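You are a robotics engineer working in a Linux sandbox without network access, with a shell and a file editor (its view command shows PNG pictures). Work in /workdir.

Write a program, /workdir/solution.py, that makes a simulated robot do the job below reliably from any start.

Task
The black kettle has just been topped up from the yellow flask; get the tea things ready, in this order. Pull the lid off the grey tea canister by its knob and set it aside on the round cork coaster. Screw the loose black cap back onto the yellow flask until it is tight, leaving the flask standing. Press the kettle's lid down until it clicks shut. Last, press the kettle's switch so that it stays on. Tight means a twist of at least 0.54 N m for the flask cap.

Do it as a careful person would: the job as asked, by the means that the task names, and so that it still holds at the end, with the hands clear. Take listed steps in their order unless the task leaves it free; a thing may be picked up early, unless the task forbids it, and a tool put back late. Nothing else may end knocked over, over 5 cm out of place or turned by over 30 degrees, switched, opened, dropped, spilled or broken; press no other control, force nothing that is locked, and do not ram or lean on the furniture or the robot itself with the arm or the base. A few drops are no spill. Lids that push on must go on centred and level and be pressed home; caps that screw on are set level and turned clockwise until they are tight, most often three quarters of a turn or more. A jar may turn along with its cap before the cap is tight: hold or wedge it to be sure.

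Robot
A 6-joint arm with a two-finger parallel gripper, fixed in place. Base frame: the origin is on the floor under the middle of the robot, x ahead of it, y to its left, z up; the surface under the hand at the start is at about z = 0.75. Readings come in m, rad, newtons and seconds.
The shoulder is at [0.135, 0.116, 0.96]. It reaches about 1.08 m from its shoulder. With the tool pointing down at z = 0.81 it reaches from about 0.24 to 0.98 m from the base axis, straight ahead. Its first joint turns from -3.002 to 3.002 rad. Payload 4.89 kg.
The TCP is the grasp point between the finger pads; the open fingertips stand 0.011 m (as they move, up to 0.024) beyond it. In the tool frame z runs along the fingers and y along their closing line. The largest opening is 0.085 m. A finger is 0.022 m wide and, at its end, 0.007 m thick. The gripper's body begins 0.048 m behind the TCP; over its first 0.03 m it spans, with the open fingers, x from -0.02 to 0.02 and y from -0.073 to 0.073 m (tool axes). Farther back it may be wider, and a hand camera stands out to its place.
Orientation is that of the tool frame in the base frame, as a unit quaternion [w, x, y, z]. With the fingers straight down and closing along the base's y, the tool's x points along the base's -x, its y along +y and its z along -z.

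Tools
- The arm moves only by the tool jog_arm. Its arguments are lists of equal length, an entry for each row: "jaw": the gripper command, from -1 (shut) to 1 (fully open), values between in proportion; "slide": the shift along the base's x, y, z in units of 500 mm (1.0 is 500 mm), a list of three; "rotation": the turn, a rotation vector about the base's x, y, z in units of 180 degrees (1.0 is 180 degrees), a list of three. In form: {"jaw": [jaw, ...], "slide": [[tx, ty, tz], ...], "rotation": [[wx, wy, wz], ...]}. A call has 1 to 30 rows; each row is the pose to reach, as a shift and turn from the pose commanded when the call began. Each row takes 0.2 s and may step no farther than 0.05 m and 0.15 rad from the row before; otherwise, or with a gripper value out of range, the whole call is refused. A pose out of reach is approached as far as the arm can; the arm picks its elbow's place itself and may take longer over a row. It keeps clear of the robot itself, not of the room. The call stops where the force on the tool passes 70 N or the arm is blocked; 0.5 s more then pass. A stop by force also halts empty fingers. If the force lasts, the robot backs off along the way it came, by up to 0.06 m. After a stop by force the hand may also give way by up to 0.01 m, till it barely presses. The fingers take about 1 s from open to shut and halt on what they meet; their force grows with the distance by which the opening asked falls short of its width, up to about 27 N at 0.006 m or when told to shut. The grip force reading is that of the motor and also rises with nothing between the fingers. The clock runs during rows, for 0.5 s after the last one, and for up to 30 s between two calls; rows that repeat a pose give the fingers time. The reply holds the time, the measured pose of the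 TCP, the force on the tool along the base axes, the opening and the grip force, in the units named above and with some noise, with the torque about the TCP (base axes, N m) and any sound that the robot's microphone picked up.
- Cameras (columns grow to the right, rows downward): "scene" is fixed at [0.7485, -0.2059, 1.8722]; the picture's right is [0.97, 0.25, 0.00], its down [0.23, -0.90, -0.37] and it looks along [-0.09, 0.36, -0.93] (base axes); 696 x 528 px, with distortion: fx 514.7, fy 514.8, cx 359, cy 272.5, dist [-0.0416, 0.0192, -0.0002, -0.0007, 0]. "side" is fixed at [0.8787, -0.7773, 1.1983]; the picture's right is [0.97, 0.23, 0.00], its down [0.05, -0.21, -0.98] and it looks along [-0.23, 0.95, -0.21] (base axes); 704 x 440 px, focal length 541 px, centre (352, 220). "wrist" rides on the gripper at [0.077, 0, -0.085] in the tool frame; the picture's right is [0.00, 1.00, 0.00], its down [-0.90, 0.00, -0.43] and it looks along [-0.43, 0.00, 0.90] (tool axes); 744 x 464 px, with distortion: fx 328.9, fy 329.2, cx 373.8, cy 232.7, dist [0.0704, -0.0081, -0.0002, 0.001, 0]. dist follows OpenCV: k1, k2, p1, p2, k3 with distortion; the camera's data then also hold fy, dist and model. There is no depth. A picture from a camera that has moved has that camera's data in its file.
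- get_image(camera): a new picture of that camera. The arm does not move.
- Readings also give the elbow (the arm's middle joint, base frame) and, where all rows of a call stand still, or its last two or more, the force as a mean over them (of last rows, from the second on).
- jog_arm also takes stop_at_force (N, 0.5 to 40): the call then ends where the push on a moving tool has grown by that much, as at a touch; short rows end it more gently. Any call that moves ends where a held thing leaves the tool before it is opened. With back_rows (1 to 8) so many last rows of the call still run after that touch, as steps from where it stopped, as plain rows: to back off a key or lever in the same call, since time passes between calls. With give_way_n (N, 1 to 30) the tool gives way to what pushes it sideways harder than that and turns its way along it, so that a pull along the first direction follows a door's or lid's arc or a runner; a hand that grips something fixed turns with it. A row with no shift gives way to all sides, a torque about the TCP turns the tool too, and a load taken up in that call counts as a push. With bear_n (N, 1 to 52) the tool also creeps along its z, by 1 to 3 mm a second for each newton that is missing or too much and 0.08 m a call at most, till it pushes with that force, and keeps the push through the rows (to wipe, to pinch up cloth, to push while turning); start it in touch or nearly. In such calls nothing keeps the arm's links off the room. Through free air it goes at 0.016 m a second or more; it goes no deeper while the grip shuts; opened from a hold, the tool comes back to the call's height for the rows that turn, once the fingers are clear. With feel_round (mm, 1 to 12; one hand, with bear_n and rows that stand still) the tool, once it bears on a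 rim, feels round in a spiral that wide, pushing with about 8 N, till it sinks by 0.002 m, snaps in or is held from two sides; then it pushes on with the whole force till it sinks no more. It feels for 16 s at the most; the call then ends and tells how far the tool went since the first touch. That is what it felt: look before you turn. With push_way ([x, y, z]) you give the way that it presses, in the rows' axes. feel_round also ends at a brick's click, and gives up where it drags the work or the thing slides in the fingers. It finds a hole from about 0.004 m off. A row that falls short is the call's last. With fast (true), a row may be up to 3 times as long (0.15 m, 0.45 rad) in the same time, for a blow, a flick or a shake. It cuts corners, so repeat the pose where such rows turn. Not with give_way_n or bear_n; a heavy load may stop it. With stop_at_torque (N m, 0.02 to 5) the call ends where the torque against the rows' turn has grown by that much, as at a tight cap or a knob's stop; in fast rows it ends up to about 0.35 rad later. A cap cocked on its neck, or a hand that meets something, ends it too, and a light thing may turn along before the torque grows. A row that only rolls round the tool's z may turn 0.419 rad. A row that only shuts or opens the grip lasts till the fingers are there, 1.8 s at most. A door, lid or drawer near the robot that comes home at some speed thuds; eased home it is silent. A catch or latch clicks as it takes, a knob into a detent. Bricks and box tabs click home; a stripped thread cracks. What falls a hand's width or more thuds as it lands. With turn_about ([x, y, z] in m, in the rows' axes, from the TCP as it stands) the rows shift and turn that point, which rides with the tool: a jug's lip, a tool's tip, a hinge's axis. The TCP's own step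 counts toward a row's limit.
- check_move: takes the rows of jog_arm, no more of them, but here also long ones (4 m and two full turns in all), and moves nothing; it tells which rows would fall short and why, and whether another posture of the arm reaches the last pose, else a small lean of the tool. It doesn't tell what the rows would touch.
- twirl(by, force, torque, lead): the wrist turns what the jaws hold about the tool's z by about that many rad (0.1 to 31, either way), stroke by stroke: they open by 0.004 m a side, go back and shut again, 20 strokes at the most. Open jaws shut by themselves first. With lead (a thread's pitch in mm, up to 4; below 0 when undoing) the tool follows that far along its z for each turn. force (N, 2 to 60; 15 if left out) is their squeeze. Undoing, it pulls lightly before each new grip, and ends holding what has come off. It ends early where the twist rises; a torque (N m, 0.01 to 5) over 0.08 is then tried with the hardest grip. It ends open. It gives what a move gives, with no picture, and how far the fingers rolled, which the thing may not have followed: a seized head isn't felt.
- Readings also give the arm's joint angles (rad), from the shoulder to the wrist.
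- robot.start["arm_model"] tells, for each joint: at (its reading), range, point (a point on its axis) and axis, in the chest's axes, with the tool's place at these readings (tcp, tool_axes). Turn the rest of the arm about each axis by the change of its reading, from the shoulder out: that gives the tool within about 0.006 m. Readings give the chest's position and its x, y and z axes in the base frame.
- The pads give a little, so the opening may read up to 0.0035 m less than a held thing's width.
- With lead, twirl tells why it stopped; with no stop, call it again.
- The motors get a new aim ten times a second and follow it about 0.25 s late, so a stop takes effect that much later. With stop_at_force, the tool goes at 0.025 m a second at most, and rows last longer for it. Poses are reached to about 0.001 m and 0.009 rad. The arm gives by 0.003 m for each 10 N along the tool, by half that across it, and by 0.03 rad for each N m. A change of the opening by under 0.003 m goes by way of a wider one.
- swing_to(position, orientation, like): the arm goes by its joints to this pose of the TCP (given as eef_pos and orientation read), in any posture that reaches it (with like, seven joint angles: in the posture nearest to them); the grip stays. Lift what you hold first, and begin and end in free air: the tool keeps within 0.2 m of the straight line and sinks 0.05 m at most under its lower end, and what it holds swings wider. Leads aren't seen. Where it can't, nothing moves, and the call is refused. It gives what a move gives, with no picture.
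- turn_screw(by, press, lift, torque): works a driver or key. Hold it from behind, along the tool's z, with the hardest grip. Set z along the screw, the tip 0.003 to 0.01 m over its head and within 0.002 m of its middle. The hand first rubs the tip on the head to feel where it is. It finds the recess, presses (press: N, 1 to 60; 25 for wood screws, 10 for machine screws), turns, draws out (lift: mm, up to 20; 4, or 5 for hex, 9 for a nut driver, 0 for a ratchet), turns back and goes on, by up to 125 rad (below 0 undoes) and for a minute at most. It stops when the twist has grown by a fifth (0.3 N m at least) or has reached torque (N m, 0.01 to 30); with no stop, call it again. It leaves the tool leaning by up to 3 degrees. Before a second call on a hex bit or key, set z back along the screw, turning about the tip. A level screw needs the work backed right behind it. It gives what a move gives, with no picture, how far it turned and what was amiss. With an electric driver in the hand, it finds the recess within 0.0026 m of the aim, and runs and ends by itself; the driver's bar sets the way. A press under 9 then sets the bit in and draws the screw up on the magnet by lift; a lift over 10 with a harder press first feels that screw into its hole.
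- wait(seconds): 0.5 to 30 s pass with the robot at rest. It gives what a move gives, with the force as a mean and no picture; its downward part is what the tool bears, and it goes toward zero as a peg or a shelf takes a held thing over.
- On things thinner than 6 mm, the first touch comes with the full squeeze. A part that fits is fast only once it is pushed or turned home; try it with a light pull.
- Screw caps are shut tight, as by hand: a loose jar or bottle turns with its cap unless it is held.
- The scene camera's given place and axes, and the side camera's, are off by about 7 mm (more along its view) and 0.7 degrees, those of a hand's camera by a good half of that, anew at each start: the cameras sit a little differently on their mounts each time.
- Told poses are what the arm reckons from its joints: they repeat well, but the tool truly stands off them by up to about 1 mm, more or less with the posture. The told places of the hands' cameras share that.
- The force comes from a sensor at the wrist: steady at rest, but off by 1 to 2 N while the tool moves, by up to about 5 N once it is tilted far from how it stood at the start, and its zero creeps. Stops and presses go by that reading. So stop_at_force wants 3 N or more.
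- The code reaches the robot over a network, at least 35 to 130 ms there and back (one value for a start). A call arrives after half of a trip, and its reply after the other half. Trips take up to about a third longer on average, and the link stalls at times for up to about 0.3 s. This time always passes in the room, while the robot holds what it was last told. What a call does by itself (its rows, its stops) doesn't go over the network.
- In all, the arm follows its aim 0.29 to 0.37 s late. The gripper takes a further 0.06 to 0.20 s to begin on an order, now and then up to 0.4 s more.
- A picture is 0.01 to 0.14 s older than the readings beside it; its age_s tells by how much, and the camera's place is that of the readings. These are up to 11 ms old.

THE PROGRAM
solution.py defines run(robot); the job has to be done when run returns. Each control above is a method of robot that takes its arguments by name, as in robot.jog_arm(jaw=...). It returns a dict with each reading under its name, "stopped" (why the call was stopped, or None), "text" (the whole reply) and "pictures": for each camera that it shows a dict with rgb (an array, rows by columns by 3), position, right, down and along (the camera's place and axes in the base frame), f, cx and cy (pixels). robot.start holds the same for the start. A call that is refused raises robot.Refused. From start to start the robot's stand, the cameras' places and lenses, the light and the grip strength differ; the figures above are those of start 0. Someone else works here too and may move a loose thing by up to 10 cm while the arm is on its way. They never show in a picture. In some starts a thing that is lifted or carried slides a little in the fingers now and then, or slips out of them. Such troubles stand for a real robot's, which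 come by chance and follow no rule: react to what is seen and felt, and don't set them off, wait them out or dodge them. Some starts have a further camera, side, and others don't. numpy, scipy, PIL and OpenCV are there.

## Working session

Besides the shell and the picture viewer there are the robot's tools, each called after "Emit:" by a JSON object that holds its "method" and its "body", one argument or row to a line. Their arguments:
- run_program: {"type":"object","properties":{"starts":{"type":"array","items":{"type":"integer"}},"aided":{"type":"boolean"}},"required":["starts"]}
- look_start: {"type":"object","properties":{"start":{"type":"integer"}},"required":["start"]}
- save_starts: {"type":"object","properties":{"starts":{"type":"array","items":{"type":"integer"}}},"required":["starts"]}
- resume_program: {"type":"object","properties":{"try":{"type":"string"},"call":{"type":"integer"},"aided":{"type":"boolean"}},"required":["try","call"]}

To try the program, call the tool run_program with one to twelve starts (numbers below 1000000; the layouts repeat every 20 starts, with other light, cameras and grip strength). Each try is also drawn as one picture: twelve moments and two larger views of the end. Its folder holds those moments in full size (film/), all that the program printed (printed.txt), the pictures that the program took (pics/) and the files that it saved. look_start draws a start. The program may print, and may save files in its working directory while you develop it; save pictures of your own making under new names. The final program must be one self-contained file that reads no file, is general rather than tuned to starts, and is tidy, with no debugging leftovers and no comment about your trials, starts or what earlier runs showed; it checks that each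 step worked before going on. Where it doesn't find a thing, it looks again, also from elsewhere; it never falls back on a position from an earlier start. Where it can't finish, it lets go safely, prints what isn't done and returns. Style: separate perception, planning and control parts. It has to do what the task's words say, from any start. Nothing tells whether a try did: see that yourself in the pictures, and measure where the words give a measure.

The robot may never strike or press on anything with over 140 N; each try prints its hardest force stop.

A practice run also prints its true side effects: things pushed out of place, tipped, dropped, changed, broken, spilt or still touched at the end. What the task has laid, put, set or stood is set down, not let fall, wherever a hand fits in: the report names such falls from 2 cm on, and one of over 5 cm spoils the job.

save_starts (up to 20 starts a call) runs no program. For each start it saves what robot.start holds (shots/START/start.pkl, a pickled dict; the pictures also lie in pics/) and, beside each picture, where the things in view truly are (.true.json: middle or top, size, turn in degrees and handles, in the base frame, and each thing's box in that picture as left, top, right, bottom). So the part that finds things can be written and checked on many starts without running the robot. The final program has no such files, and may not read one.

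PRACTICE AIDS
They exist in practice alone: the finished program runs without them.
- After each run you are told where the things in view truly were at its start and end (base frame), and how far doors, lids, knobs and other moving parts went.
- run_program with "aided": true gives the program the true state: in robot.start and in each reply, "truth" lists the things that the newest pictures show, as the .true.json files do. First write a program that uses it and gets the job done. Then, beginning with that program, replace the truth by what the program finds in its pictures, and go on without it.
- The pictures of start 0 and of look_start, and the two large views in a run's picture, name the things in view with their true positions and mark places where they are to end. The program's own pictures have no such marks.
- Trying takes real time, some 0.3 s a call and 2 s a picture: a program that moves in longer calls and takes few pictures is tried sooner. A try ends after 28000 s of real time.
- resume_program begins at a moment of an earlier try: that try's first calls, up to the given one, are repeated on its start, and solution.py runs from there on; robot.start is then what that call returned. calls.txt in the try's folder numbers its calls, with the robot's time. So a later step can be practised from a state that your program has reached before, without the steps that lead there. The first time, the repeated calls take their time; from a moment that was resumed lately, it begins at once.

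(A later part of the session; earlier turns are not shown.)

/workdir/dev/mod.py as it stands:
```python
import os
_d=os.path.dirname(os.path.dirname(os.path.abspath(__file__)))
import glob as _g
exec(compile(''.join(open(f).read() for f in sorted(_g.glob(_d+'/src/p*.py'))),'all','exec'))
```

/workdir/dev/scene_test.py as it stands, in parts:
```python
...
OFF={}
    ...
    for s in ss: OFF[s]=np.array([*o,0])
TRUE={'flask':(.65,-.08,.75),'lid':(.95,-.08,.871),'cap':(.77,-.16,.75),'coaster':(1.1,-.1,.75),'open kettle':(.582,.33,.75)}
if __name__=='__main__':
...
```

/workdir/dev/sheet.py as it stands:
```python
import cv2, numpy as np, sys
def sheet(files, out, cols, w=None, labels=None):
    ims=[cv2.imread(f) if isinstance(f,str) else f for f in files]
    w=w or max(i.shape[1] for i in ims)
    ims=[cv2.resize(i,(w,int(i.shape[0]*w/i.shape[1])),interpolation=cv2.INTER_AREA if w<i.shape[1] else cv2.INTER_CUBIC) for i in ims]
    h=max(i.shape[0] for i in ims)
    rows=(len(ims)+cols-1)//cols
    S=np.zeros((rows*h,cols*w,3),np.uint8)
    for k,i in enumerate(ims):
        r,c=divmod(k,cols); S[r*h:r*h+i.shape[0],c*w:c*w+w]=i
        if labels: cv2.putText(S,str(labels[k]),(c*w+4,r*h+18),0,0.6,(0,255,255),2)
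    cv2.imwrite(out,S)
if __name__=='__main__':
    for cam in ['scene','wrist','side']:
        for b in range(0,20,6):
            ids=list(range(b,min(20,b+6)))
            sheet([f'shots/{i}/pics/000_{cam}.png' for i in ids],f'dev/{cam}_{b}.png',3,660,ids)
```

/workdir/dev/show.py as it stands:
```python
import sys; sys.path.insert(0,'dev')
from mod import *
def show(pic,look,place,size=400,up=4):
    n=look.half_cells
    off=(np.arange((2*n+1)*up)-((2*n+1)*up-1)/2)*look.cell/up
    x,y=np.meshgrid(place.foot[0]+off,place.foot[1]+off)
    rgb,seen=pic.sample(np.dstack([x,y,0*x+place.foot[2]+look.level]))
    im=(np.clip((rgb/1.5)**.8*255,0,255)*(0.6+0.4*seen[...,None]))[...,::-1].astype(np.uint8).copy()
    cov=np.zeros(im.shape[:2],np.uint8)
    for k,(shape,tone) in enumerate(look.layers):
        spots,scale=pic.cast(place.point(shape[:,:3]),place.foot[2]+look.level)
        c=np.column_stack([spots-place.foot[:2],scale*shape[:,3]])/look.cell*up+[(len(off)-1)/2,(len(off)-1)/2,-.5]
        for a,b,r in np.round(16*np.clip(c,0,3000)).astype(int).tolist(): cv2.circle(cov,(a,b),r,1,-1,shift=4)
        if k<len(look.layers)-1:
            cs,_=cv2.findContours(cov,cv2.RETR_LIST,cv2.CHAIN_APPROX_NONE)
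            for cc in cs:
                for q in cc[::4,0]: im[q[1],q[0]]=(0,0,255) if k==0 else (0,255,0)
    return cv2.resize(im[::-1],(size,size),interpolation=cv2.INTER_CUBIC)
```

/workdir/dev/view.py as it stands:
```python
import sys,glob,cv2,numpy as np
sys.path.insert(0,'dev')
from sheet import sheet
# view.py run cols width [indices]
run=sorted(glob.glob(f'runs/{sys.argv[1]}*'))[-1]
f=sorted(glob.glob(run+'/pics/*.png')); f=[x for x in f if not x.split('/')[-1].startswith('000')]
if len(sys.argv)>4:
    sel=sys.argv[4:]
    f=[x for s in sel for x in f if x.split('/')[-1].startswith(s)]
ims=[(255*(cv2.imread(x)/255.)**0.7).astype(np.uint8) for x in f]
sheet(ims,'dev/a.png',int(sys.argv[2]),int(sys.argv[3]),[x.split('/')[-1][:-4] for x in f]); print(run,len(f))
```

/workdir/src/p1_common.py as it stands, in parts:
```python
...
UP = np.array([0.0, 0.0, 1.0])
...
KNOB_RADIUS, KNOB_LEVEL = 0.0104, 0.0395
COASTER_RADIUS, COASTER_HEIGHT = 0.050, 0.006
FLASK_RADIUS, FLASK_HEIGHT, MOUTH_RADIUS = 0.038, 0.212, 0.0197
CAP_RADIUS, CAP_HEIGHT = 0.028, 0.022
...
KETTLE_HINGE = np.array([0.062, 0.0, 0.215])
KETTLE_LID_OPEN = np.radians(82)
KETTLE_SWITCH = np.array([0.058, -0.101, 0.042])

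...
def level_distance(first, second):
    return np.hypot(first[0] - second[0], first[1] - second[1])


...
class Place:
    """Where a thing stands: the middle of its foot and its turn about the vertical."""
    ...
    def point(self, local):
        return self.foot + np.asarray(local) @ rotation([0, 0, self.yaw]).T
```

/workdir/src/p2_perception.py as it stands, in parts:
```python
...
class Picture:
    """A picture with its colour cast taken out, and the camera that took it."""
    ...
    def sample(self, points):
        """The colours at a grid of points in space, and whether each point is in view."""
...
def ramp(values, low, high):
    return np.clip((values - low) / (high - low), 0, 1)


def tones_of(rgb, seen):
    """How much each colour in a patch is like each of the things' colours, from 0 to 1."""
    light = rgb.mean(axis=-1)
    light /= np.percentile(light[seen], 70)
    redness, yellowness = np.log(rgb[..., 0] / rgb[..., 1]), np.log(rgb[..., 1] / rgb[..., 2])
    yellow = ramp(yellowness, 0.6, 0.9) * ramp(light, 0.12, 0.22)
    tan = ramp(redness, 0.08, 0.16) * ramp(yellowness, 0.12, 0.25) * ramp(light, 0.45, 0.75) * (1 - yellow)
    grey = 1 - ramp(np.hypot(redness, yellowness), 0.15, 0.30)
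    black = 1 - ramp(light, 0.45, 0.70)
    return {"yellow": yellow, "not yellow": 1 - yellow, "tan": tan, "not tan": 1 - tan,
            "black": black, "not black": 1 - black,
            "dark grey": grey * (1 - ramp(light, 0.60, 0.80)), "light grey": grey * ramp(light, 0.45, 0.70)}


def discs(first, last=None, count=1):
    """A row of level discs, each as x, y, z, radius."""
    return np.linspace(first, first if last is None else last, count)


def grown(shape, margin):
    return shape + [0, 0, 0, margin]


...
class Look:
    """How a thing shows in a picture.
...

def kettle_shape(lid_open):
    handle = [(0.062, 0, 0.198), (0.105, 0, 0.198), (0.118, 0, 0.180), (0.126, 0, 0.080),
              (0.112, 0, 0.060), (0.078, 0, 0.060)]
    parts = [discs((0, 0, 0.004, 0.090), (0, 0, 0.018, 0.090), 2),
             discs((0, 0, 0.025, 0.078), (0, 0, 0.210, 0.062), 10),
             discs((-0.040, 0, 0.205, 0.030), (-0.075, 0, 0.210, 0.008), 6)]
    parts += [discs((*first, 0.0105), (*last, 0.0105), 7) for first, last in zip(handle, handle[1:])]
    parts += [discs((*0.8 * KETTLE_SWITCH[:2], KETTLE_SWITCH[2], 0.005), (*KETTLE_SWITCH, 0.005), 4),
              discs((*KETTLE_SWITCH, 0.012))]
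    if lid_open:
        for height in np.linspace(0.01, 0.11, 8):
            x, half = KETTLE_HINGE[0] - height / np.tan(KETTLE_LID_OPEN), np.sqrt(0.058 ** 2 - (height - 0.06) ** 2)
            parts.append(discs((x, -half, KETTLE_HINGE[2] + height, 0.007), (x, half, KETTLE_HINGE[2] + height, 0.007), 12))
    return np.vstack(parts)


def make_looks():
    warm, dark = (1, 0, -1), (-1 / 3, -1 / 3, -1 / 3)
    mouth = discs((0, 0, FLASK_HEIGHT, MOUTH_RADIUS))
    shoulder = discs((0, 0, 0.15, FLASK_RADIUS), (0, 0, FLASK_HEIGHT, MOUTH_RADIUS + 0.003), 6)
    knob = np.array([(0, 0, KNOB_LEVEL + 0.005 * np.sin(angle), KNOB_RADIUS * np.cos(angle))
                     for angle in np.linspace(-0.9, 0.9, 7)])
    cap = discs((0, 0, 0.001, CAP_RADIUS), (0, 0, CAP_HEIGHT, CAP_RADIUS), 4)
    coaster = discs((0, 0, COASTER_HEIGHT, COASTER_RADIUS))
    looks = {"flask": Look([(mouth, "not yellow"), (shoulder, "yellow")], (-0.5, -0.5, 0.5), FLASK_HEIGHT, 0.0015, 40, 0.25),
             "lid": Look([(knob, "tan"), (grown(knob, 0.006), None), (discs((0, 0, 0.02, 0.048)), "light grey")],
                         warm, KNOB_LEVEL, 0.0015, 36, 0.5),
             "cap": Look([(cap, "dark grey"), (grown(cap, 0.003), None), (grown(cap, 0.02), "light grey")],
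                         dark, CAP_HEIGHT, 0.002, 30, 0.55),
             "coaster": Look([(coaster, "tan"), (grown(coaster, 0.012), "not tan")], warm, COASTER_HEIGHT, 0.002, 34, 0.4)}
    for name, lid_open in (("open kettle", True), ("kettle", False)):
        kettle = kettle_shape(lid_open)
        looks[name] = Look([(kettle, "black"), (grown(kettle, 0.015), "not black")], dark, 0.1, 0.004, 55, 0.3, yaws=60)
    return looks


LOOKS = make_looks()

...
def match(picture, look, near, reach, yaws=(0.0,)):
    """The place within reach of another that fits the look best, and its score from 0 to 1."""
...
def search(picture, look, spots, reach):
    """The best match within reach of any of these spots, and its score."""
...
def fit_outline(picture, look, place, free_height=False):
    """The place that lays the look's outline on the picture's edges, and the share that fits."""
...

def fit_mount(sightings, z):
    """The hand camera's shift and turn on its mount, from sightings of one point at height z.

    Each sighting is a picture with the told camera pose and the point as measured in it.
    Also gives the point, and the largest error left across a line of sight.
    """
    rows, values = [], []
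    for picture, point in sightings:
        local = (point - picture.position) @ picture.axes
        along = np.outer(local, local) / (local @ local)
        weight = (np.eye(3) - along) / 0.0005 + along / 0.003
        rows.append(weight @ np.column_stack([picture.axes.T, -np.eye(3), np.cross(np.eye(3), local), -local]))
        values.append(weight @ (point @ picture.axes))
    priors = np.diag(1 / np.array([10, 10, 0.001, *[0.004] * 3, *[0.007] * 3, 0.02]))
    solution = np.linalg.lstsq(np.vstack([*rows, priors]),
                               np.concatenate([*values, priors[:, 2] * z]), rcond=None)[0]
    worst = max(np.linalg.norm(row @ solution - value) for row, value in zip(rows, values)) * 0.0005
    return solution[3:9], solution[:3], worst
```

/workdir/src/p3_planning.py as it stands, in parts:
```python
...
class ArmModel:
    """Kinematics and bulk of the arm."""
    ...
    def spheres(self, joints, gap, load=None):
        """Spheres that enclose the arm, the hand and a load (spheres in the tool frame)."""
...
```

```bash
cd /workdir; for s in 1 3 5; do echo "== $s"; awk '/mount/{f=1} f' runs/014_start$s/log.txt | sed 's/ M\[[^]]*\]//; s/ yaw 0.0//; s/inspect\/measure\///' | cut -c1-150 | head -36; done; python3 dev/view.py 014_start5 4 420
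```

```text
== 1
      mount [-3.7  3.3  7.8 -2.3  4.6  3.6] mouth [ 0.5509 -0.0799  0.9624] worst 0.41
 10 t24 travel n12 p[0.9313, -0.0766, 0.9642] F[-0.7, -0.8, -0.1] g0.0852  
 11 picture wrist
      search 0.88 coaster [ 1.002 -0.1    0.75 ] err [ 2. -0.]
      fit 1.00 coaster [ 1.0012 -0.0999  0.75  ] err [1.2 0.1]
 12 t26 travel n5 p[0.7921, -0.0662, 1.0197] F[0.0, -0.9, -0.3] g0.0852  
 13 picture wrist
      search 0.89 lid [ 0.8515 -0.081   0.871 ] err [ 1.5 -1. ]
      fit 1.00 lid [ 0.8503 -0.0798  0.8738] err [0.3 0.2]
 14 t28 move_lid/set_gap n1 p[0.7921, -0.0662, 1.0195] F[-0.5, -0.9, -0.1] g0.0436  
 15 t33 move_lid/measure/travel n22 p[0.8199, -0.0737, 0.9963] F[-1.0, -0.4, 0.3] g0.0436  
 16 t38 move_lid/measure/travel n22 p[0.8466, -0.0776, 0.9741] F[-0.9, -0.3, 0.5] g0.0436  
 17 t40 move_lid/measure/travel n1 p[0.8476, -0.0769, 0.9741] F[-0.7, -0.1, 0.5] g0.0436  
 18 picture wrist
      search 0.57 lid [ 0.8503 -0.0798  0.871 ] err [0.3 0.2]
      fit 1.00 lid [ 0.8512 -0.0799  0.8749] err [1.2 0.1]
 19 t42 take/settle/go n11 p[0.8472, -0.0783, 0.9742] F[-0.5, -0.4, 0.0] g0.0436  
 20 t43 take/settle/go n8 p[0.8478, -0.077, 0.9742] F[-0.7, -0.7, -0.1] g0.0436  
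 21 t44 take/settle/go n8 p[0.8478, -0.077, 0.9742] F[-0.6, -0.8, -0.4] g0.0436  
 22 t45 move_lid/take/go n10 p[0.8485, -0.0754, 0.9729] F[-1.0, -0.9, 0.1] g0.0436  
 23 t46 take/settle/go n8 p[0.8488, -0.0744, 0.9724] F[-0.7, -1.0, 0.2] g0.0436  
 24 t47 take/settle/go n8 p[0.8487, -0.0745, 0.9723] F[-0.4, -0.7, 0.3] g0.0436  
 25 t48 take/settle/go n8 p[0.8488, -0.073, 0.9724] F[-0.8, -0.7, 0.3] g0.0436  
 26 t49 move_lid/take/grip n2 p[0.8488, -0.073, 0.9724] F[-0.6, -0.7, 0.2] g0.0  
!!!!! ('the fingers missed the lid',)
 27 picture wrist
 28 picture scene
 29 t51 let_go/release/set_gap n1 p[0.8488, -0.073, 0.9724] F[-0.6, -0.8, 0.4] g0.0852  
 30 t54 <module>/back_off n10 p[0.8488, -0.0738, 1.0721] F[-0.6, -0.5, -0.6] g0.0852  
 31 t59 travel n22 p[0.8911, -0.0792, 1.0244] F[-0.8, -0.9, 0.5] g0.0852  
 32 t64 travel n22 p[0.9272, -0.0851, 0.9729] F[-0.6, -0.8, 0.2] g0.0848  
 33 t66 travel n4 p[0.9321, -0.0858, 0.9641] F[-0.5, -0.9, 0.2] g0.0848  
 34 picture wrist
      search 0.88 coaster [ 1.0012 -0.0999  0.75  ] err [1.2 0.1]
      fit 1.00 coaster [ 1.0011 -0.0997  0.75  ] err [1.1 0.3]
 35 t68 travel n5 p[0.7937, -0.0757, 1.0228] F[-0.8, -1.1, -0.1] g0.0852  
== 3
      mount [-0.5  0.8  4.6 -2.6 -2.2 -1. ] mouth [ 0.5992 -0.0794  0.9622] worst 0.22
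 10 t24 travel n12 p[0.9996, -0.0976, 0.964] F[-0.3, -0.4, 0.2] g0.0851  
 11 picture wrist
      search 0.79 coaster [ 1.05 -0.1   0.75] err [ 0. -0.]
      fit 1.00 coaster [ 1.0492 -0.0994  0.75  ] err [-0.8  0.6]
 12 t26 travel n2 p[0.98, -0.0864, 0.9636] F[-0.5, -0.4, -0.1] g0.0851  
 13 picture wrist
      search 0.83 coaster [ 1.0492 -0.0994  0.75  ] err [-0.8  0.6]
      fit 1.00 coaster [ 1.0492 -0.0996  0.75  ] err [-0.8  0.4]
 14 t28 travel n5 p[0.858, -0.0858, 1.0205] F[0.0, -0.4, 0.1] g0.0851  
 15 picture wrist
      search 0.91 lid [ 0.8995 -0.0795  0.871 ] err [-0.5  0.5]
      fit 1.00 lid [ 0.8989 -0.079   0.8747] err [-1.1  1. ]
 16 t29 travel n2 p[0.8417, -0.0759, 1.0236] F[-0.5, -1.1, -0.7] g0.0851  
 17 picture wrist
      search 0.89 lid [ 0.8989 -0.079   0.871 ] err [-1.1  1. ]
      fit 1.00 lid [ 0.8986 -0.0789  0.8745] err [-1.4  1.1]
 18 t31 move_lid/set_gap n1 p[0.8418, -0.0757, 1.0235] F[-0.8, -0.9, -0.8] g0.0439  
 19 t33 move_lid/measure/travel n4 p[0.8941, -0.0811, 0.9738] F[-0.2, -0.4, 0.2] g0.0439  
 20 picture wrist
      search 0.34 lid [ 0.8986 -0.0804  0.871 ] err [-1.4 -0.4]
 21 picture scene
      search 0.22 lid [ 1.0195 -0.0765  0.871 ] err [119.5   3.5]
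 22 t38 find/overviews/travel n20 p[0.3444, -0.2898, 1.2501] F[-0.2, -0.4, 0.3] g0.0439  
 23 picture scene
      search 0.97 lid [ 0.928 -0.093  0.75 ] err [ 28. -13.]
 24 t45 move_lid/measure/travel n22 p[0.9256, -0.0909, 0.8999] F[-2.5, 1.0, 6.5] g0.0828 stopped in row 22: the force on the tool passed its limit at 
      truth canister [0.9, -0.08, 0.817] -> [0.906, -0.083, 0.821] tilt 5
      in hand lid [-11.4 -10.6  -2.1] tilt 5 yaw -90.0 flask [0.6, -0.08, 0.856] -90.0 rel 0.0
!!!!! ('the arm was stopped in row 22: the force on the tool passed its limit at 74 N (the readings are from after the stop); the commanded pose is no
 25 picture wrist
 26 picture scene
 27 t47 let_go/release/set_gap n1 p[0.9246, -0.0907, 0.9148] F[-6.8, -0.7, 22.0] g0.0796  
      in hand lid [-14.8 -15.7  13.7] tilt 4 yaw -88.0 flask [0.6, -0.08, 0.856] -90.0 rel 2.0
 28 t50 <module>/back_off n10 p[0.9247, -0.0915, 0.9997] F[-0.7, -0.5, -0.1] g0.0851  
      truth canister [0.905, -0.081, 0.821] -> [0.903, -0.083, 0.817] tilt 0
== 5
      mount [-1.1 -4.8  0.7  0.1 -9.5 -1.2] mouth [ 0.5499 -0.0814  0.9622] worst 0.31
 10 t25 travel n12 p[0.9387, -0.0882, 0.9647] F[-0.1, -0.4, 0.7] g0.0852  
 11 picture wrist
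      search 0.80 coaster [ 1.    -0.102  0.75 ] err [ 0. -2.]
      fit 1.00 coaster [ 0.9993 -0.1017  0.75  ] err [-0.7 -1.7]
 12 t26 travel n5 p[0.8013, -0.0784, 1.019] F[-0.5, -0.7, 0.1] g0.0852  
 13 picture wrist
      search 0.89 lid [ 0.8485 -0.0825  0.871 ] err [-1.5 -2.5]
      fit 1.00 lid [ 0.8492 -0.0815  0.8716] err [-0.8 -1.5]
 14 t28 move_lid/set_gap n1 p[0.8013, -0.0785, 1.0191] F[0.1, -0.7, 0.7] g0.0444  
 15 t30 move_lid/measure/travel n4 p[0.8457, -0.0832, 0.9718] F[-0.8, -0.5, 0.4] g0.0444  
 16 picture wrist
      search 0.31 lid [ 0.9497 -0.0995  0.871 ] err [ 99.7 -19.5]
 17 picture scene
      search 0.25 lid [0.6265 0.042  0.75  ] err [-223.5  122. ]
 18 t36 find/overviews/travel n19 p[0.3441, -0.2899, 1.2501] F[0.3, -0.1, 0.1] g0.0444  
 19 picture scene
      search 0.97 lid [ 0.874 -0.096  0.75 ] err [ 24. -16.]
 20 t42 move_lid/measure/travel n21 p[0.8621, -0.0929, 0.925] F[-1.1, 0.9, 5.1] g0.0485 stopped in row 21: the force on the tool passed its limit at 7
      truth canister [0.85, -0.08, 0.817] -> [0.857, -0.086, 0.823] tilt 8
      in hand lid [-8.6  2.2 25.7] tilt 8 yaw -91.0 flask [0.55, -0.08, 0.856] -90.0 rel 359.0
!!!!! ('the arm was stopped in row 21: the force on the tool passed its limit at 70 N (the readings are from after the stop); the commanded pose is no
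      truth lid [0.865, -0.094, 0.898] -> [0.861, -0.091, 0.897] tilt 6
 21 picture wrist
 22 picture scene
 23 t44 let_go/release/set_gap n1 p[0.8611, -0.0941, 0.9243] F[0.0, -0.8, 0.3] g0.0852  
      truth canister [0.856, -0.085, 0.822] -> [0.851, -0.079, 0.817] tilt 0
      in hand lid [-15.  -17.9  27.7] tilt 0 yaw -93.0 flask [0.55, -0.08, 0.856] -90.0 rel 357.0
 24 t46 <module>/back_off n10 p[0.8612, -0.0939, 1.0235] F[0.0, -0.6, 0.3] g0.0852  
 25 t48 travel n4 p[0.9307, -0.0875, 0.9645] F[-0.1, -0.8, 0.3] g0.0852  
 26 picture wrist
      search 0.83 coaster [ 0.9993 -0.1017  0.75  ] err [-0.7 -1.7]
      fit 1.00 coaster [ 0.999  -0.1016  0.75  ] err [-1.  -1.6]
 27 t50 travel n5 p[0.8107, -0.0879, 0.9487] F[0.0, -0.5, 0.1] g0.0852  
 28 picture wrist
      search 0.68 lid [ 0.8515 -0.081   0.871 ] err [ 0.5 -2. ]
runs/014_start5 20
```

View /workdir/dev/a.png

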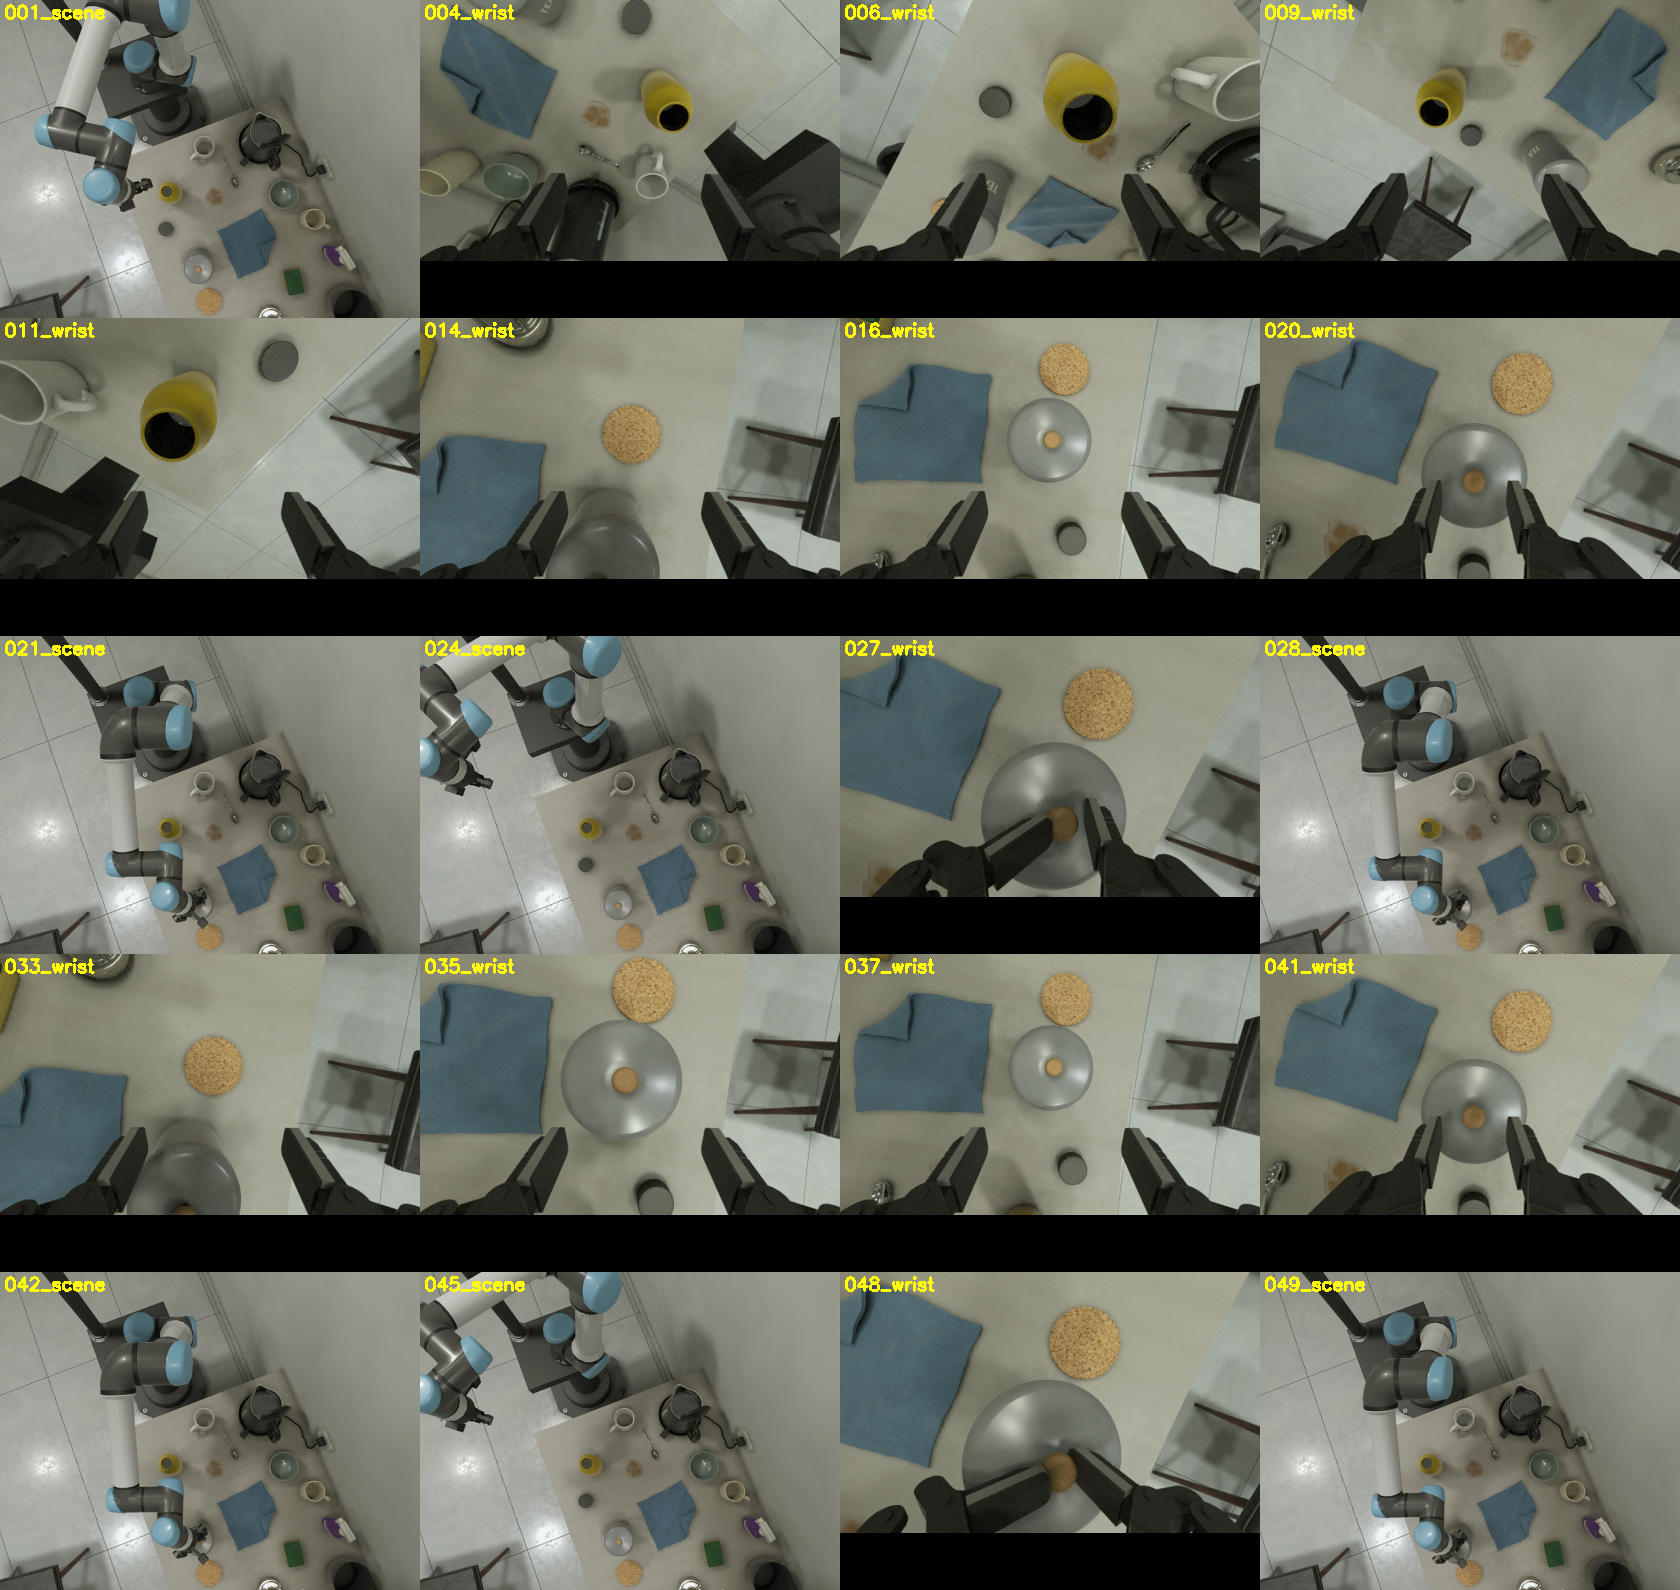

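```bash
cd /workdir; cat > dev/load.py <<'E'
import sys,pickle; sys.path.insert(0,'dev')
from show import *
from sheet import sheet
def load(run):
    start,shots=pickle.load(open(f'runs/{run}/shots.pkl','rb')); m=ArmModel(start); mount=np.zeros(6)
    for r in shots:
        if 'mount' in r: mount=r['mount']
    return m,shots,mount
def picture(m,r,mount,load=None):
    cam,d=next(iter(r['pictures'].items()))
    return Picture(d,m.spheres(np.array(r['arm']['joint angles'])[m.moving],r['arm']['finger_gap'],load),mount if cam=='wrist' else np.zeros(6))
def ortho(pic,c,half,n=200,gain=1.5):
    g=np.linspace(-half,half,n); x,y=np.meshgrid(c[0]+g,c[1]-g); rgb,seen=pic.sample(np.dstack([x,y,0*x+c[2]]))
    return (np.clip((rgb/gain)**.8*255,0,255))[...,::-1].astype(np.uint8)
E
cat > dev/t.py <<'E'
import sys; sys.path.insert(0,'dev')
from load import *
ims=[]
for run in ('013_start0','014_start2','014_start4','014_start6'):
    m,S,mount=load(run)
    for r in S[-2:]:
        pic=picture(m,r,mount); n,f,y=r['fits'][-1]; c=Place(f,y).point(KETTLE_SWITCH)
        ims.append(ortho(pic,c,.04,300))
    for r in S:
        if abs(r['arm']['finger_gap']-.055)<.003: ims.append(r['pictures']['wrist']['rgb'][130:430,222:522,::-1])
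sheet(ims,'dev/a.png',5,300)
E
python3 dev/t.py; grep -A22 'lower_to_touch n23 p.0.55' runs/014_start2/log.txt | cut -c1-150
```

```text
 49 t112 screw_on_cap/fit_cap/lower_to_touch n23 p[0.5512, -0.1301, 0.9706] F[1.8, -0.5, 0.8] M[0.08, 0.15, 0.02] g0.056 stopped in row 18: the force 
      in hand flask cap [-0.3  0.1 13.6] tilt 0 yaw -95.0 flask [0.551, -0.129, 0.856] -90.0 rel 355.0
 50 t114 screw_on_cap/fit_cap n4 p[0.5517, -0.1303, 0.9705] F[1.7, 1.3, 14.1] M[-0.16, 0.23, 0.0] g0.056  
      in hand flask cap [-0.7  0.4 13.5] tilt 0 yaw -95.0 flask [0.551, -0.13, 0.856] -90.0 rel 355.0
 51 t125 screw_on_cap/fit_cap n30 p[0.5511, -0.1297, 0.9685] F[0.6, 2.7, 14.4] M[0.1, 0.08, 0.04] g0.056  
      in hand flask cap [-0.8  0.3 13.5] tilt 0 yaw 94.0 flask [0.552, -0.13, 0.856] -91.0 rel 185.0
 52 t130 screw_on_cap/fit_cap n30 p[0.5514, -0.1309, 0.9677] F[-0.5, -0.6, 1.8] M[0.03, -0.06, -0.06] g0.056 stopped in row 19: the torque grew by the
      in hand flask cap [-1.1  0.2 13.7] tilt 0 yaw 15.0 flask [0.551, -0.132, 0.856] -93.0 rel 108.0
 53 t131 let_go/release/set_gap n1 p[0.5524, -0.1311, 0.9676] F[0.3, -0.3, 0.2] M[0.05, 0.03, 0.01] g0.0848  
      in hand flask cap [-1.5 -0.7 13.6] tilt 0 yaw 16.0 flask [0.551, -0.132, 0.856] -93.0 rel 109.0
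 54 t133 screw_on_cap/fit_cap/back_off n5 p[0.5517, -0.1308, 1.0078] F[0.6, -0.5, 0.4] M[0.07, 0.08, 0.0] g0.0848  
 55 t134 tighten_cap/set_gap n1 p[0.5517, -0.1308, 1.0079] F[0.7, -0.3, 0.1] M[0.04, 0.07, 0.0] g0.028  
 56 t139 tighten_cap/settle/go n17 p[0.5522, -0.1313, 0.9972] F[0.7, -0.6, 0.5] M[0.07, 0.1, 0.02] g0.028  
      in hand flask cap [ 1.  -1.2 43.2] tilt 0 yaw 16.0 flask [0.551, -0.132, 0.856] -93.0 rel 109.0
 57 t141 tighten_cap/lower_to_touch n11 p[0.5523, -0.1315, 0.9891] F[0.5, 0.5, 1.7] M[-0.07, 0.04, 0.02] g0.028 stopped in row 7: the force on the too
      in hand flask cap [ 1.1 -0.9 35.1] tilt 0 yaw 16.0 flask [0.551, -0.132, 0.856] -93.0 rel 109.0
 58 t144 <module>/tighten_cap n10 p[0.5525, -0.1317, 0.9878] F[-6.2, 2.1, 51.5] M[0.27, 0.32, 0.03] g0.0304  
      in hand flask cap [ 0.6 -0.4 33.8] tilt 0 yaw 16.0 flask [0.551, -0.132, 0.856] -93.0 rel 109.0
 59 t145 <module>/tighten_cap n2 p[0.5525, -0.1314, 0.9878] F[-4.8, 2.8, 51.5] M[0.21, 0.3, 0.41] g0.0304  
      in hand flask cap [ 0.5 -0.7 33.8] tilt 0 yaw 12.0 flask [0.551, -0.132, 0.856] -93.0 rel 105.0
 60 t146 <module>/tighten_cap n2 p[0.5527, -0.1313, 0.9877] F[-3.7, 2.1, 50.8] M[0.28, 0.28, 0.51] g0.0304  
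      in hand flask cap [ 0.7 -0.8 33.7] tilt 0 yaw 9.0 flask [0.552, -0.132, 0.856] -94.0 rel 103.0
 61 t147 <module>/tighten_cap n2 p[0.553, -0.1315, 0.9877] F[-3.9, 2.4, 52.8] M[0.31, 0.23, 0.66] g0.0304  
```

View /workdir/dev/a.png

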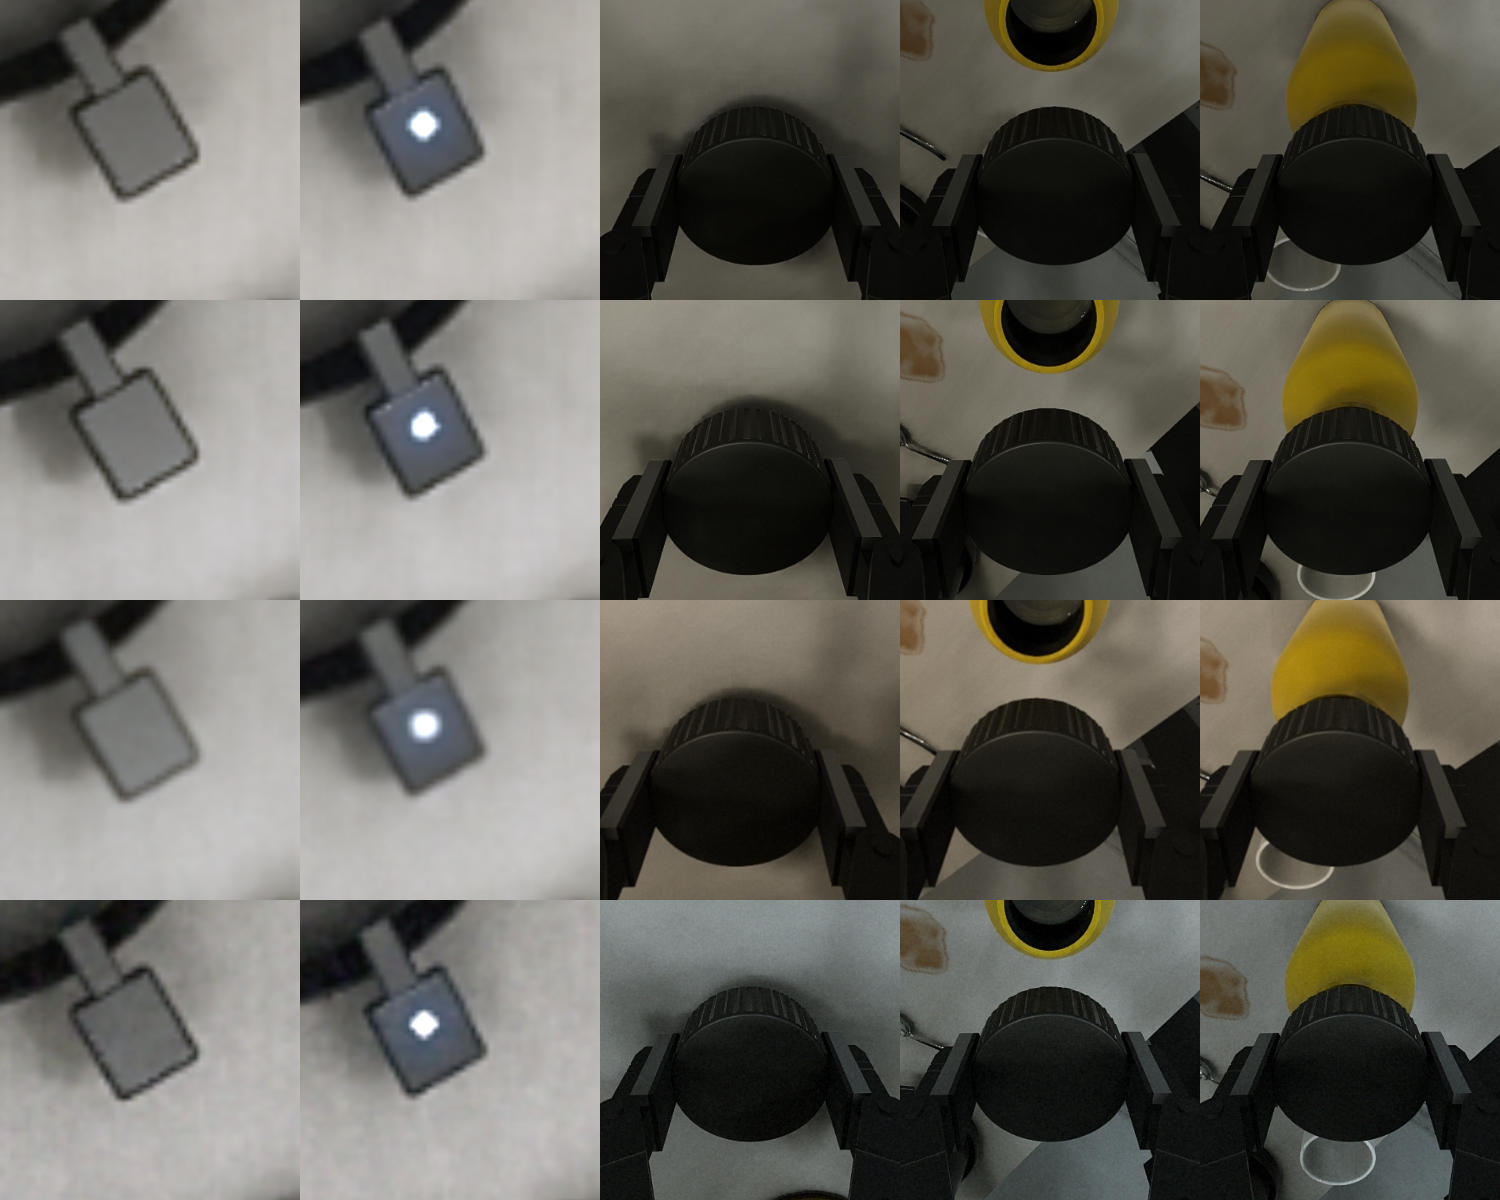

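```bash
cd /workdir; cat > dev/t.py <<'E'
import sys; sys.path.insert(0,'dev')
from load import *
for run in ('013_start0','014_start2','014_start4','014_start6'):
    m,S,mount=load(run)
    for r in S[-2:]:
        pic=picture(m,r,mount); n,f,y=r['fits'][-1]; c=Place(f,y).point([.054,-.096,.040])
        g=np.linspace(-.009,.009,19); x,y=np.meshgrid(c[0]+g,c[1]+g); rgb,seen=pic.sample(np.dstack([x,y,0*x+c[2]]))
        print(' lamp',np.median(np.log(rgb[...,2]/rgb[...,0])).round(2),(rgb.mean(2).max()/np.median(rgb.mean(2))).round(2),end='')
    print()
    for r in S:
        if abs(r['arm']['finger_gap']-.055)<.003:
            pic=picture(m,r,mount); p=np.array(r['arm']['eef_pos']); w,x,y,z=r['arm']['orientation']; R=Rotation.from_quat([x,y,z,w]).as_matrix()
            t=[t for t in r['truth'] if t['name']=='flask cap'][0]
            sc,pl=search(pic,LOOKS['cap'],[p-.0245*UP],.02)
            pl,sh=fit_outline(pic,LOOKS['cap'],Place(p-.0245*UP),True)
            print(run,round(sc,2),round(sh,2),((pl.foot+.011*UP-p)@R*1000).round(1),((np.array(t['centre'])-p)@R*1000).round(1))
# knob in close views
for run in ('013_start0','014_start1','014_start2','014_start3','014_start4','014_start5','014_start6'):
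    m,S,mount=load(run)
    for r in S:
        if 'wrist' in r['pictures'] and abs(r['arm']['finger_gap']-.044)<.003 and r['arm']['eef_pos'][2]<.98 and r['arm']['eef_pos'][2]>.96:
            pic=picture(m,r,mount); c=np.array([t for t in r['truth'] if t['name']=='lid'][0]['centre'])+[0,0,.018]
            g=np.linspace(-.06,.06,81); x,y=np.meshgrid(c[0]+g,c[1]+g); rgb,seen=pic.sample(np.dstack([x,y,0*x+c[2]]))
            ref=np.percentile(rgb.mean(2)[seen],70); k=rgb[36:45,36:45].mean((0,1))
            print(run,'knob',(k.mean()/ref).round(2),np.log(k[0]/k[1]).round(2),np.log(k[1]/k[2]).round(2)); break
E
python3 dev/t.py
```

```text
 lamp -0.05 1.11 lamp 0.25 5.39
013_start0 0.53 0.94 [-0.8  0.7 13.6] [ 0.1  0.2 12.2]
013_start0 0.58 1.0 [-0.7  0.9 13.8] [-0.8 -0.2 12.6]
013_start0 0.51 0.96 [-0.9  0.9 13.4] [-0.9  0.8 12.8]
 lamp -0.01 1.14 lamp 0.24 4.78
014_start2 0.54 0.86 [-0.4  0.  13.4] [-0.9  0.2 12.8]
014_start2 0.47 0.99 [-0.5 -0.6 13.7] [-1.1 -0.5 13. ]
014_start2 0.49 0.97 [-0.3 -0.1 13.2] [ 0.1 -0.1 12.9]
 lamp -0.01 1.11 lamp 0.22 4.33
014_start4 0.44 0.89 [-1.1  1.  13.7] [-0.6  0.5 13.5]
014_start4 0.59 1.0 [-1.1  0.6 13.5] [-0.5 -0.5 12.7]
014_start4 0.5 0.96 [-1.   0.9 13.5] [-0.1 -0.3 13.3]
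 lamp -0.0 1.13 lamp 0.27 4.72
014_start6 0.57 0.99 [-1.6  0.7 15.5] [-1.2  0.7 12.8]
014_start6 0.5 0.99 [-1.8  0.3 15.5] [-1.6  0.5 13.3]
014_start6 0.46 0.99 [-1.8  0.7 15.1] [-1.4  0.2 12.9]
013_start0 knob 0.83 0.27 0.44
014_start1 knob 0.76 0.27 0.49
014_start2 knob 0.86 0.26 0.45
014_start3 knob 0.63 0.3 0.5
014_start4 knob 0.86 0.24 0.41
014_start5 knob 0.55 0.32 0.51
014_start6 knob 0.81 0.27 0.45
```

```bash
cd /workdir; python3 - <<'E'
s=open('src/p2_perception.py').read()
s=s.replace("* ramp(light, 0.45, 0.75) * (1 - yellow)","* ramp(light, 0.25, 0.45) * (1 - yellow)")
s=s.replace('''"black": black, "not black": 1 - black,
''','''"black": black, "not black": 1 - black, "grey": grey,
''')
s=s.replace('''Look([(knob, "tan"), (grown(knob, 0.006), None), (discs((0, 0, 0.02, 0.048)), "light grey")],
                         warm,''','''Look([(knob, "tan"), (grown(knob, 0.003), None), (grown(knob, 0.009), "grey"),
                          (grown(knob, 0.018), "grey"), (discs((0, 0, 0.02, 0.048)), "light grey")],
                         warm,''')
s=s.replace('''def kettle_shape(lid_open):
''','''def kettle_shapes():
    """The kettle with its base, handle and switch, and its lid as it stands open."""
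''')
a=s.index('    if lid_open:'); b=s.index('def make_looks')
s=s[:a]+'''    lid = []
    for height in np.linspace(0.01, 0.11, 8):
        middle = KETTLE_HINGE + height * np.array([-1 / np.tan(KETTLE_LID_OPEN), 0, 1])
        half = np.array([0, np.sqrt(0.058 ** 2 - (height - 0.06) ** 2), 0])
        lid.append(discs((*middle - half, 0.01), (*middle + half, 0.01), 10))
    return np.vstack(parts), np.vstack(lid)


'''+s[b:]
s=s.replace('''    parts += [discs((*0.8 * KETTLE_SWITCH[:2], KETTLE_SWITCH[2], 0.005), (*KETTLE_SWITCH, 0.005), 4),
              discs((*KETTLE_SWITCH, 0.012))]''','''    parts += [discs((*0.8 * KETTLE_SWITCH[:2], KETTLE_SWITCH[2], 0.005), (*KETTLE_SWITCH, 0.005), 4),
              discs((*KETTLE_SWITCH, 0.013))]''')
a=s.index('    looks = {"flask"'); b=s.index('LOOKS = make_looks()')
s=s[:a]+'''    kettle, open_lid = kettle_shapes()
    return {"flask": Look([(mouth, "not yellow"), (shoulder, "yellow")],
                          edge=(-0.5, -0.5, 0.5), level=FLASK_HEIGHT, cell=0.0015, half_cells=40, least_score=0.3),
            "lid": Look([(knob, "tan"), (grown(knob, 0.003), None), (grown(knob, 0.009), "grey"),
                         (grown(knob, 0.018), "grey"), (discs((0, 0, 0.02, 0.048)), "light grey")],
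                        edge=warm, level=KNOB_LEVEL, cell=0.0015, half_cells=36, least_score=0.4),
            "cap": Look([(cap, "dark grey"), (grown(cap, 0.003), None), (grown(cap, 0.02), "light grey")],
                        edge=dark, level=CAP_HEIGHT, cell=0.002, half_cells=30, least_score=0.5),
            "coaster": Look([(coaster, "tan"), (grown(coaster, 0.012), "not tan")],
                            edge=warm, level=COASTER_HEIGHT, cell=0.002, half_cells=34, least_score=0.4),
            "kettle": Look([(kettle, "black"), (open_lid, None), (grown(kettle, 0.015), "not black")],
                           edge=dark, level=0.1, cell=0.004, half_cells=55, least_score=0.28, yaws=60)}


'''+s[b:]
s=s.replace('''def fit_mount(''','''def lamp_is_lit(picture, kettle):
    """Whether the lamp in the kettle's switch shines: a bright spot in a blue glow."""
    offsets = np.linspace(-0.009, 0.009, 19)
    rgb, seen = picture.sample(kettle.point(KETTLE_SWITCH) + np.dstack(np.meshgrid(offsets, offsets, 0)))
    light = rgb.mean(axis=-1)
    return seen.all() and light.max() > 2 * np.median(light) and np.median(rgb[..., 2] / rgb[..., 0]) > 1.08


def fit_mount(''')
open('src/p2_perception.py','w').write(s)
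s=open('src/p1_common.py').read()
s=s.replace('[0.058, -0.101, 0.042]','[0.055, -0.096, 0.042]')
open('src/p1_common.py','w').write(s)
E
sed -i "s/'open kettle'/'kettle'/" dev/scene_test.py
cat > dev/all_test.py <<'E'
import sys,glob,time; sys.path.insert(0,'dev')
from load import *
from scene_test import OFF,TRUE
names=sys.argv[1].split(',')
res={}
def test(tag,pic,truth):
    for n in names:
        L=LOOKS[n]; p=truth[n]
        if p is None: continue
        c=p+L.level*UP
        spots=[np.array([x,y,p[2]]) for x in np.arange(.4,1.2,.15) for y in np.arange(-.45,.5,.15) if np.hypot(x,y)<1.17]
        yaws=np.arange(L.yaws)*2*np.pi/L.yaws
        rs=sorted([match(pic,L,sp,.08) for sp in spots],key=lambda r:-r[0])[:6]
        rs=[match(pic,L,r[1].foot,.015,yaws) for r in rs if level_distance(r[1].foot,p)>.09 and r[0]>.1]
        f=max(rs+[(0,Place(p))],key=lambda r:r[0]); fs=fit_outline(pic,L,f[1])[1] if f[0] else 0
        vis=pic.sample(c[None,None]+np.array([[[a,b,0] for a in(-.03,.03) for b in(-.03,.03)]]))[1].all()
        ray=c-pic.position; steep=-ray[2]/np.linalg.norm(ray)>.8
        t=search(pic,L,[p],.04) if vis and steep else None
        ts=fit_outline(pic,L,t[1])[1] if t else None
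        res.setdefault((n,tag[0]),[]).append((tag,t and round(float(t[0]),2),ts and round(ts,2),round(float(f[0]),2),round(fs,2),f[1].foot[:2].round(2)))
for i in range(20):
    s=pickle.load(open(f'shots/{i}/start.pkl','rb')); m=ArmModel(s)
    test(('scene',i),Picture(s['pictures']['scene'],m.spheres(np.array(s['joint angles'])[m.moving],.085)),{n:np.array(p)+OFF[i] for n,p in TRUE.items()})
for run in sys.argv[2:]:
    m,S,mount=load(run); o=OFF[int(run.split('start')[1])%20]
    for r in S:
        if 'wrist' not in r['pictures']: continue
        T={n:np.array(p)+o for n,p in TRUE.items()}
        if r['n']>19: T['lid']=T['coaster']=None
        if r['n']>36: T['cap']=None
        if r['n']>46: T['flask']=None
        test(('wrist',run,r['n']),picture(m,r,mount),T)
for k,v in res.items():
    print(k,'lowest true',[(x[0][1:],x[1],x[2]) for x in sorted([x for x in v if x[1] is not None],key=lambda x:x[1])[:5]])
    print('      highest false',[(x[0][1:],x[3],x[4],tuple(x[5].tolist())) for x in sorted(v,key=lambda x:-x[3])[:4]])
E
python3 dev/all_test.py lid,coaster,cap,kettle 013_start0 014_start2 014_start3 014_start5 014_start6 | sed 's/np.float64//g; s/_start/s/g'
```

```text
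('lid', 'scene') lowest true [((8,), 0.84, (0.43)), ((14,), 0.88, (0.6)), ((17,), 0.89, (0.33)), ((1,), 0.9, (0.43)), ((4,), 0.9, (0.88))]
      highest false [((4,), 0.3, (0.42), (0.69, 0.02)), ((3,), 0.28, (0.53), (1.17, 0.07)), ((10,), 0.28, (0.49), (0.6, 0.0)), ((5,), 0.23, (0.52), (1.11, 0.09))]
('coaster', 'scene') lowest true [((11,), 0.85, (0.81)), ((16,), 0.85, (0.8)), ((2,), 0.86, (0.91)), ((3,), 0.87, (0.8)), ((15,), 0.87, (0.91))]
      highest false [((13,), 0.18, (0.26), (0.85, 0.39)), ((15,), 0.16, (0.41), (0.86, 0.37)), ((11,), 0.15, (0.24), (0.9, 0.41)), ((14,), 0.15, (0.36), (0.9, 0.44))]
('cap', 'scene') lowest true [((19,), 0.84, (0.92)), ((5,), 0.88, (0.84)), ((6,), 0.88, (0.76)), ((4,), 0.89, (1.0)), ((13,), 0.89, (0.83))]
      highest false [((6,), 0.7, (0.35), (0.38, 0.05)), ((7,), 0.69, (0.27), (0.47, 0.11)), ((1,), 0.68, (0.37), (0.41, 0.13)), ((5,), 0.68, (0.39), (0.42, 0.1))]
('kettle', 'scene') lowest true [((7,), 0.38, (0.6)), ((5,), 0.42, (0.61)), ((2,), 0.44, (0.59)), ((9,), 0.44, (0.6)), ((1,), 0.47, (0.64))]
      highest false [((9,), 0.27, (0.52), (0.34, 0.01)), ((2,), 0.26, (0.53), (1.09, 0.2)), ((0,), 0.25, (0.37), (0.34, -0.15)), ((15,), 0.25, (0.41), (0.43, 0.4))]
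('lid', 'wrist') lowest true [(('014s3', 15), 0.95, (1.0)), (('013s0', 13), 0.96, (1.0)), (('014s3', 17), 0.96, (1.0)), (('014s2', 13), 0.97, (1.0)), (('014s5', 13), 0.97, (1.0))]
      highest false [(('014s5', 16), 0.47, (0.48), (0.76, 0.01)), (('014s5', 5), 0.42, (0.51), (0.78, -0.14)), (('014s2', 7), 0.37, (0.4), (0.61, 0.0)), (('014s6', 3), 0.35, (0.6), (0.63, -0.05))]
('coaster', 'wrist') lowest true [(('014s3', 11), 0.88, (1.0)), (('014s3', 13), 0.89, (1.0)), (('014s3', 15), 0.89, (1.0)), (('014s3', 17), 0.89, (0.97)), (('013s0', 13), 0.9, (1.0))]
      highest false [(('014s5', 16), 0.21, (0.56), (0.62, 0.04)), (('014s2', 5), 0.17, (0.4), (1.11, -0.12)), (('014s6', 7), 0.13, (0.48), (0.61, 0.03)), (('014s3', 7), 0.12, (0.42), (0.66, 0.09))]
('cap', 'wrist') lowest true [(('014s3', 15), 0.72, (1.0)), (('014s3', 17), 0.74, (1.0)), (('014s3', 34), 0.74, (1.0)), (('014s5', 30), 0.74, (1.0)), (('014s5', 13), 0.75, (1.0))]
      highest false [(('013s0', 5), 0.7, (0.51), (0.63, 0.5)), (('013s0', 3), 0.61, (0.5), (0.91, -0.06)), (('013s0', 16), 0.6, (0.49), (0.88, -0.04)), (('014s5', 13), 0.59, (0.46), (0.59, -0.07))]
('kettle', 'wrist') lowest true [(('014s2', 66), 0.39, (0.51)), (('014s6', 66), 0.45, (0.51)), (('014s6', 73), 0.45, (0.74)), (('014s6', 81), 0.45, (0.71)), (('013s0', 100), 0.46, (0.53))]
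      highest false [(('014s3', 15), 0.54, (0.36), (0.93, -0.37)), (('014s3', 34), 0.53, (0.39), (0.92, -0.37)), (('014s3', 17), 0.52, (0.39), (0.91, -0.37)), (('014s6', 34), 0.5, (0.49), (0.74, -0.45))]
```

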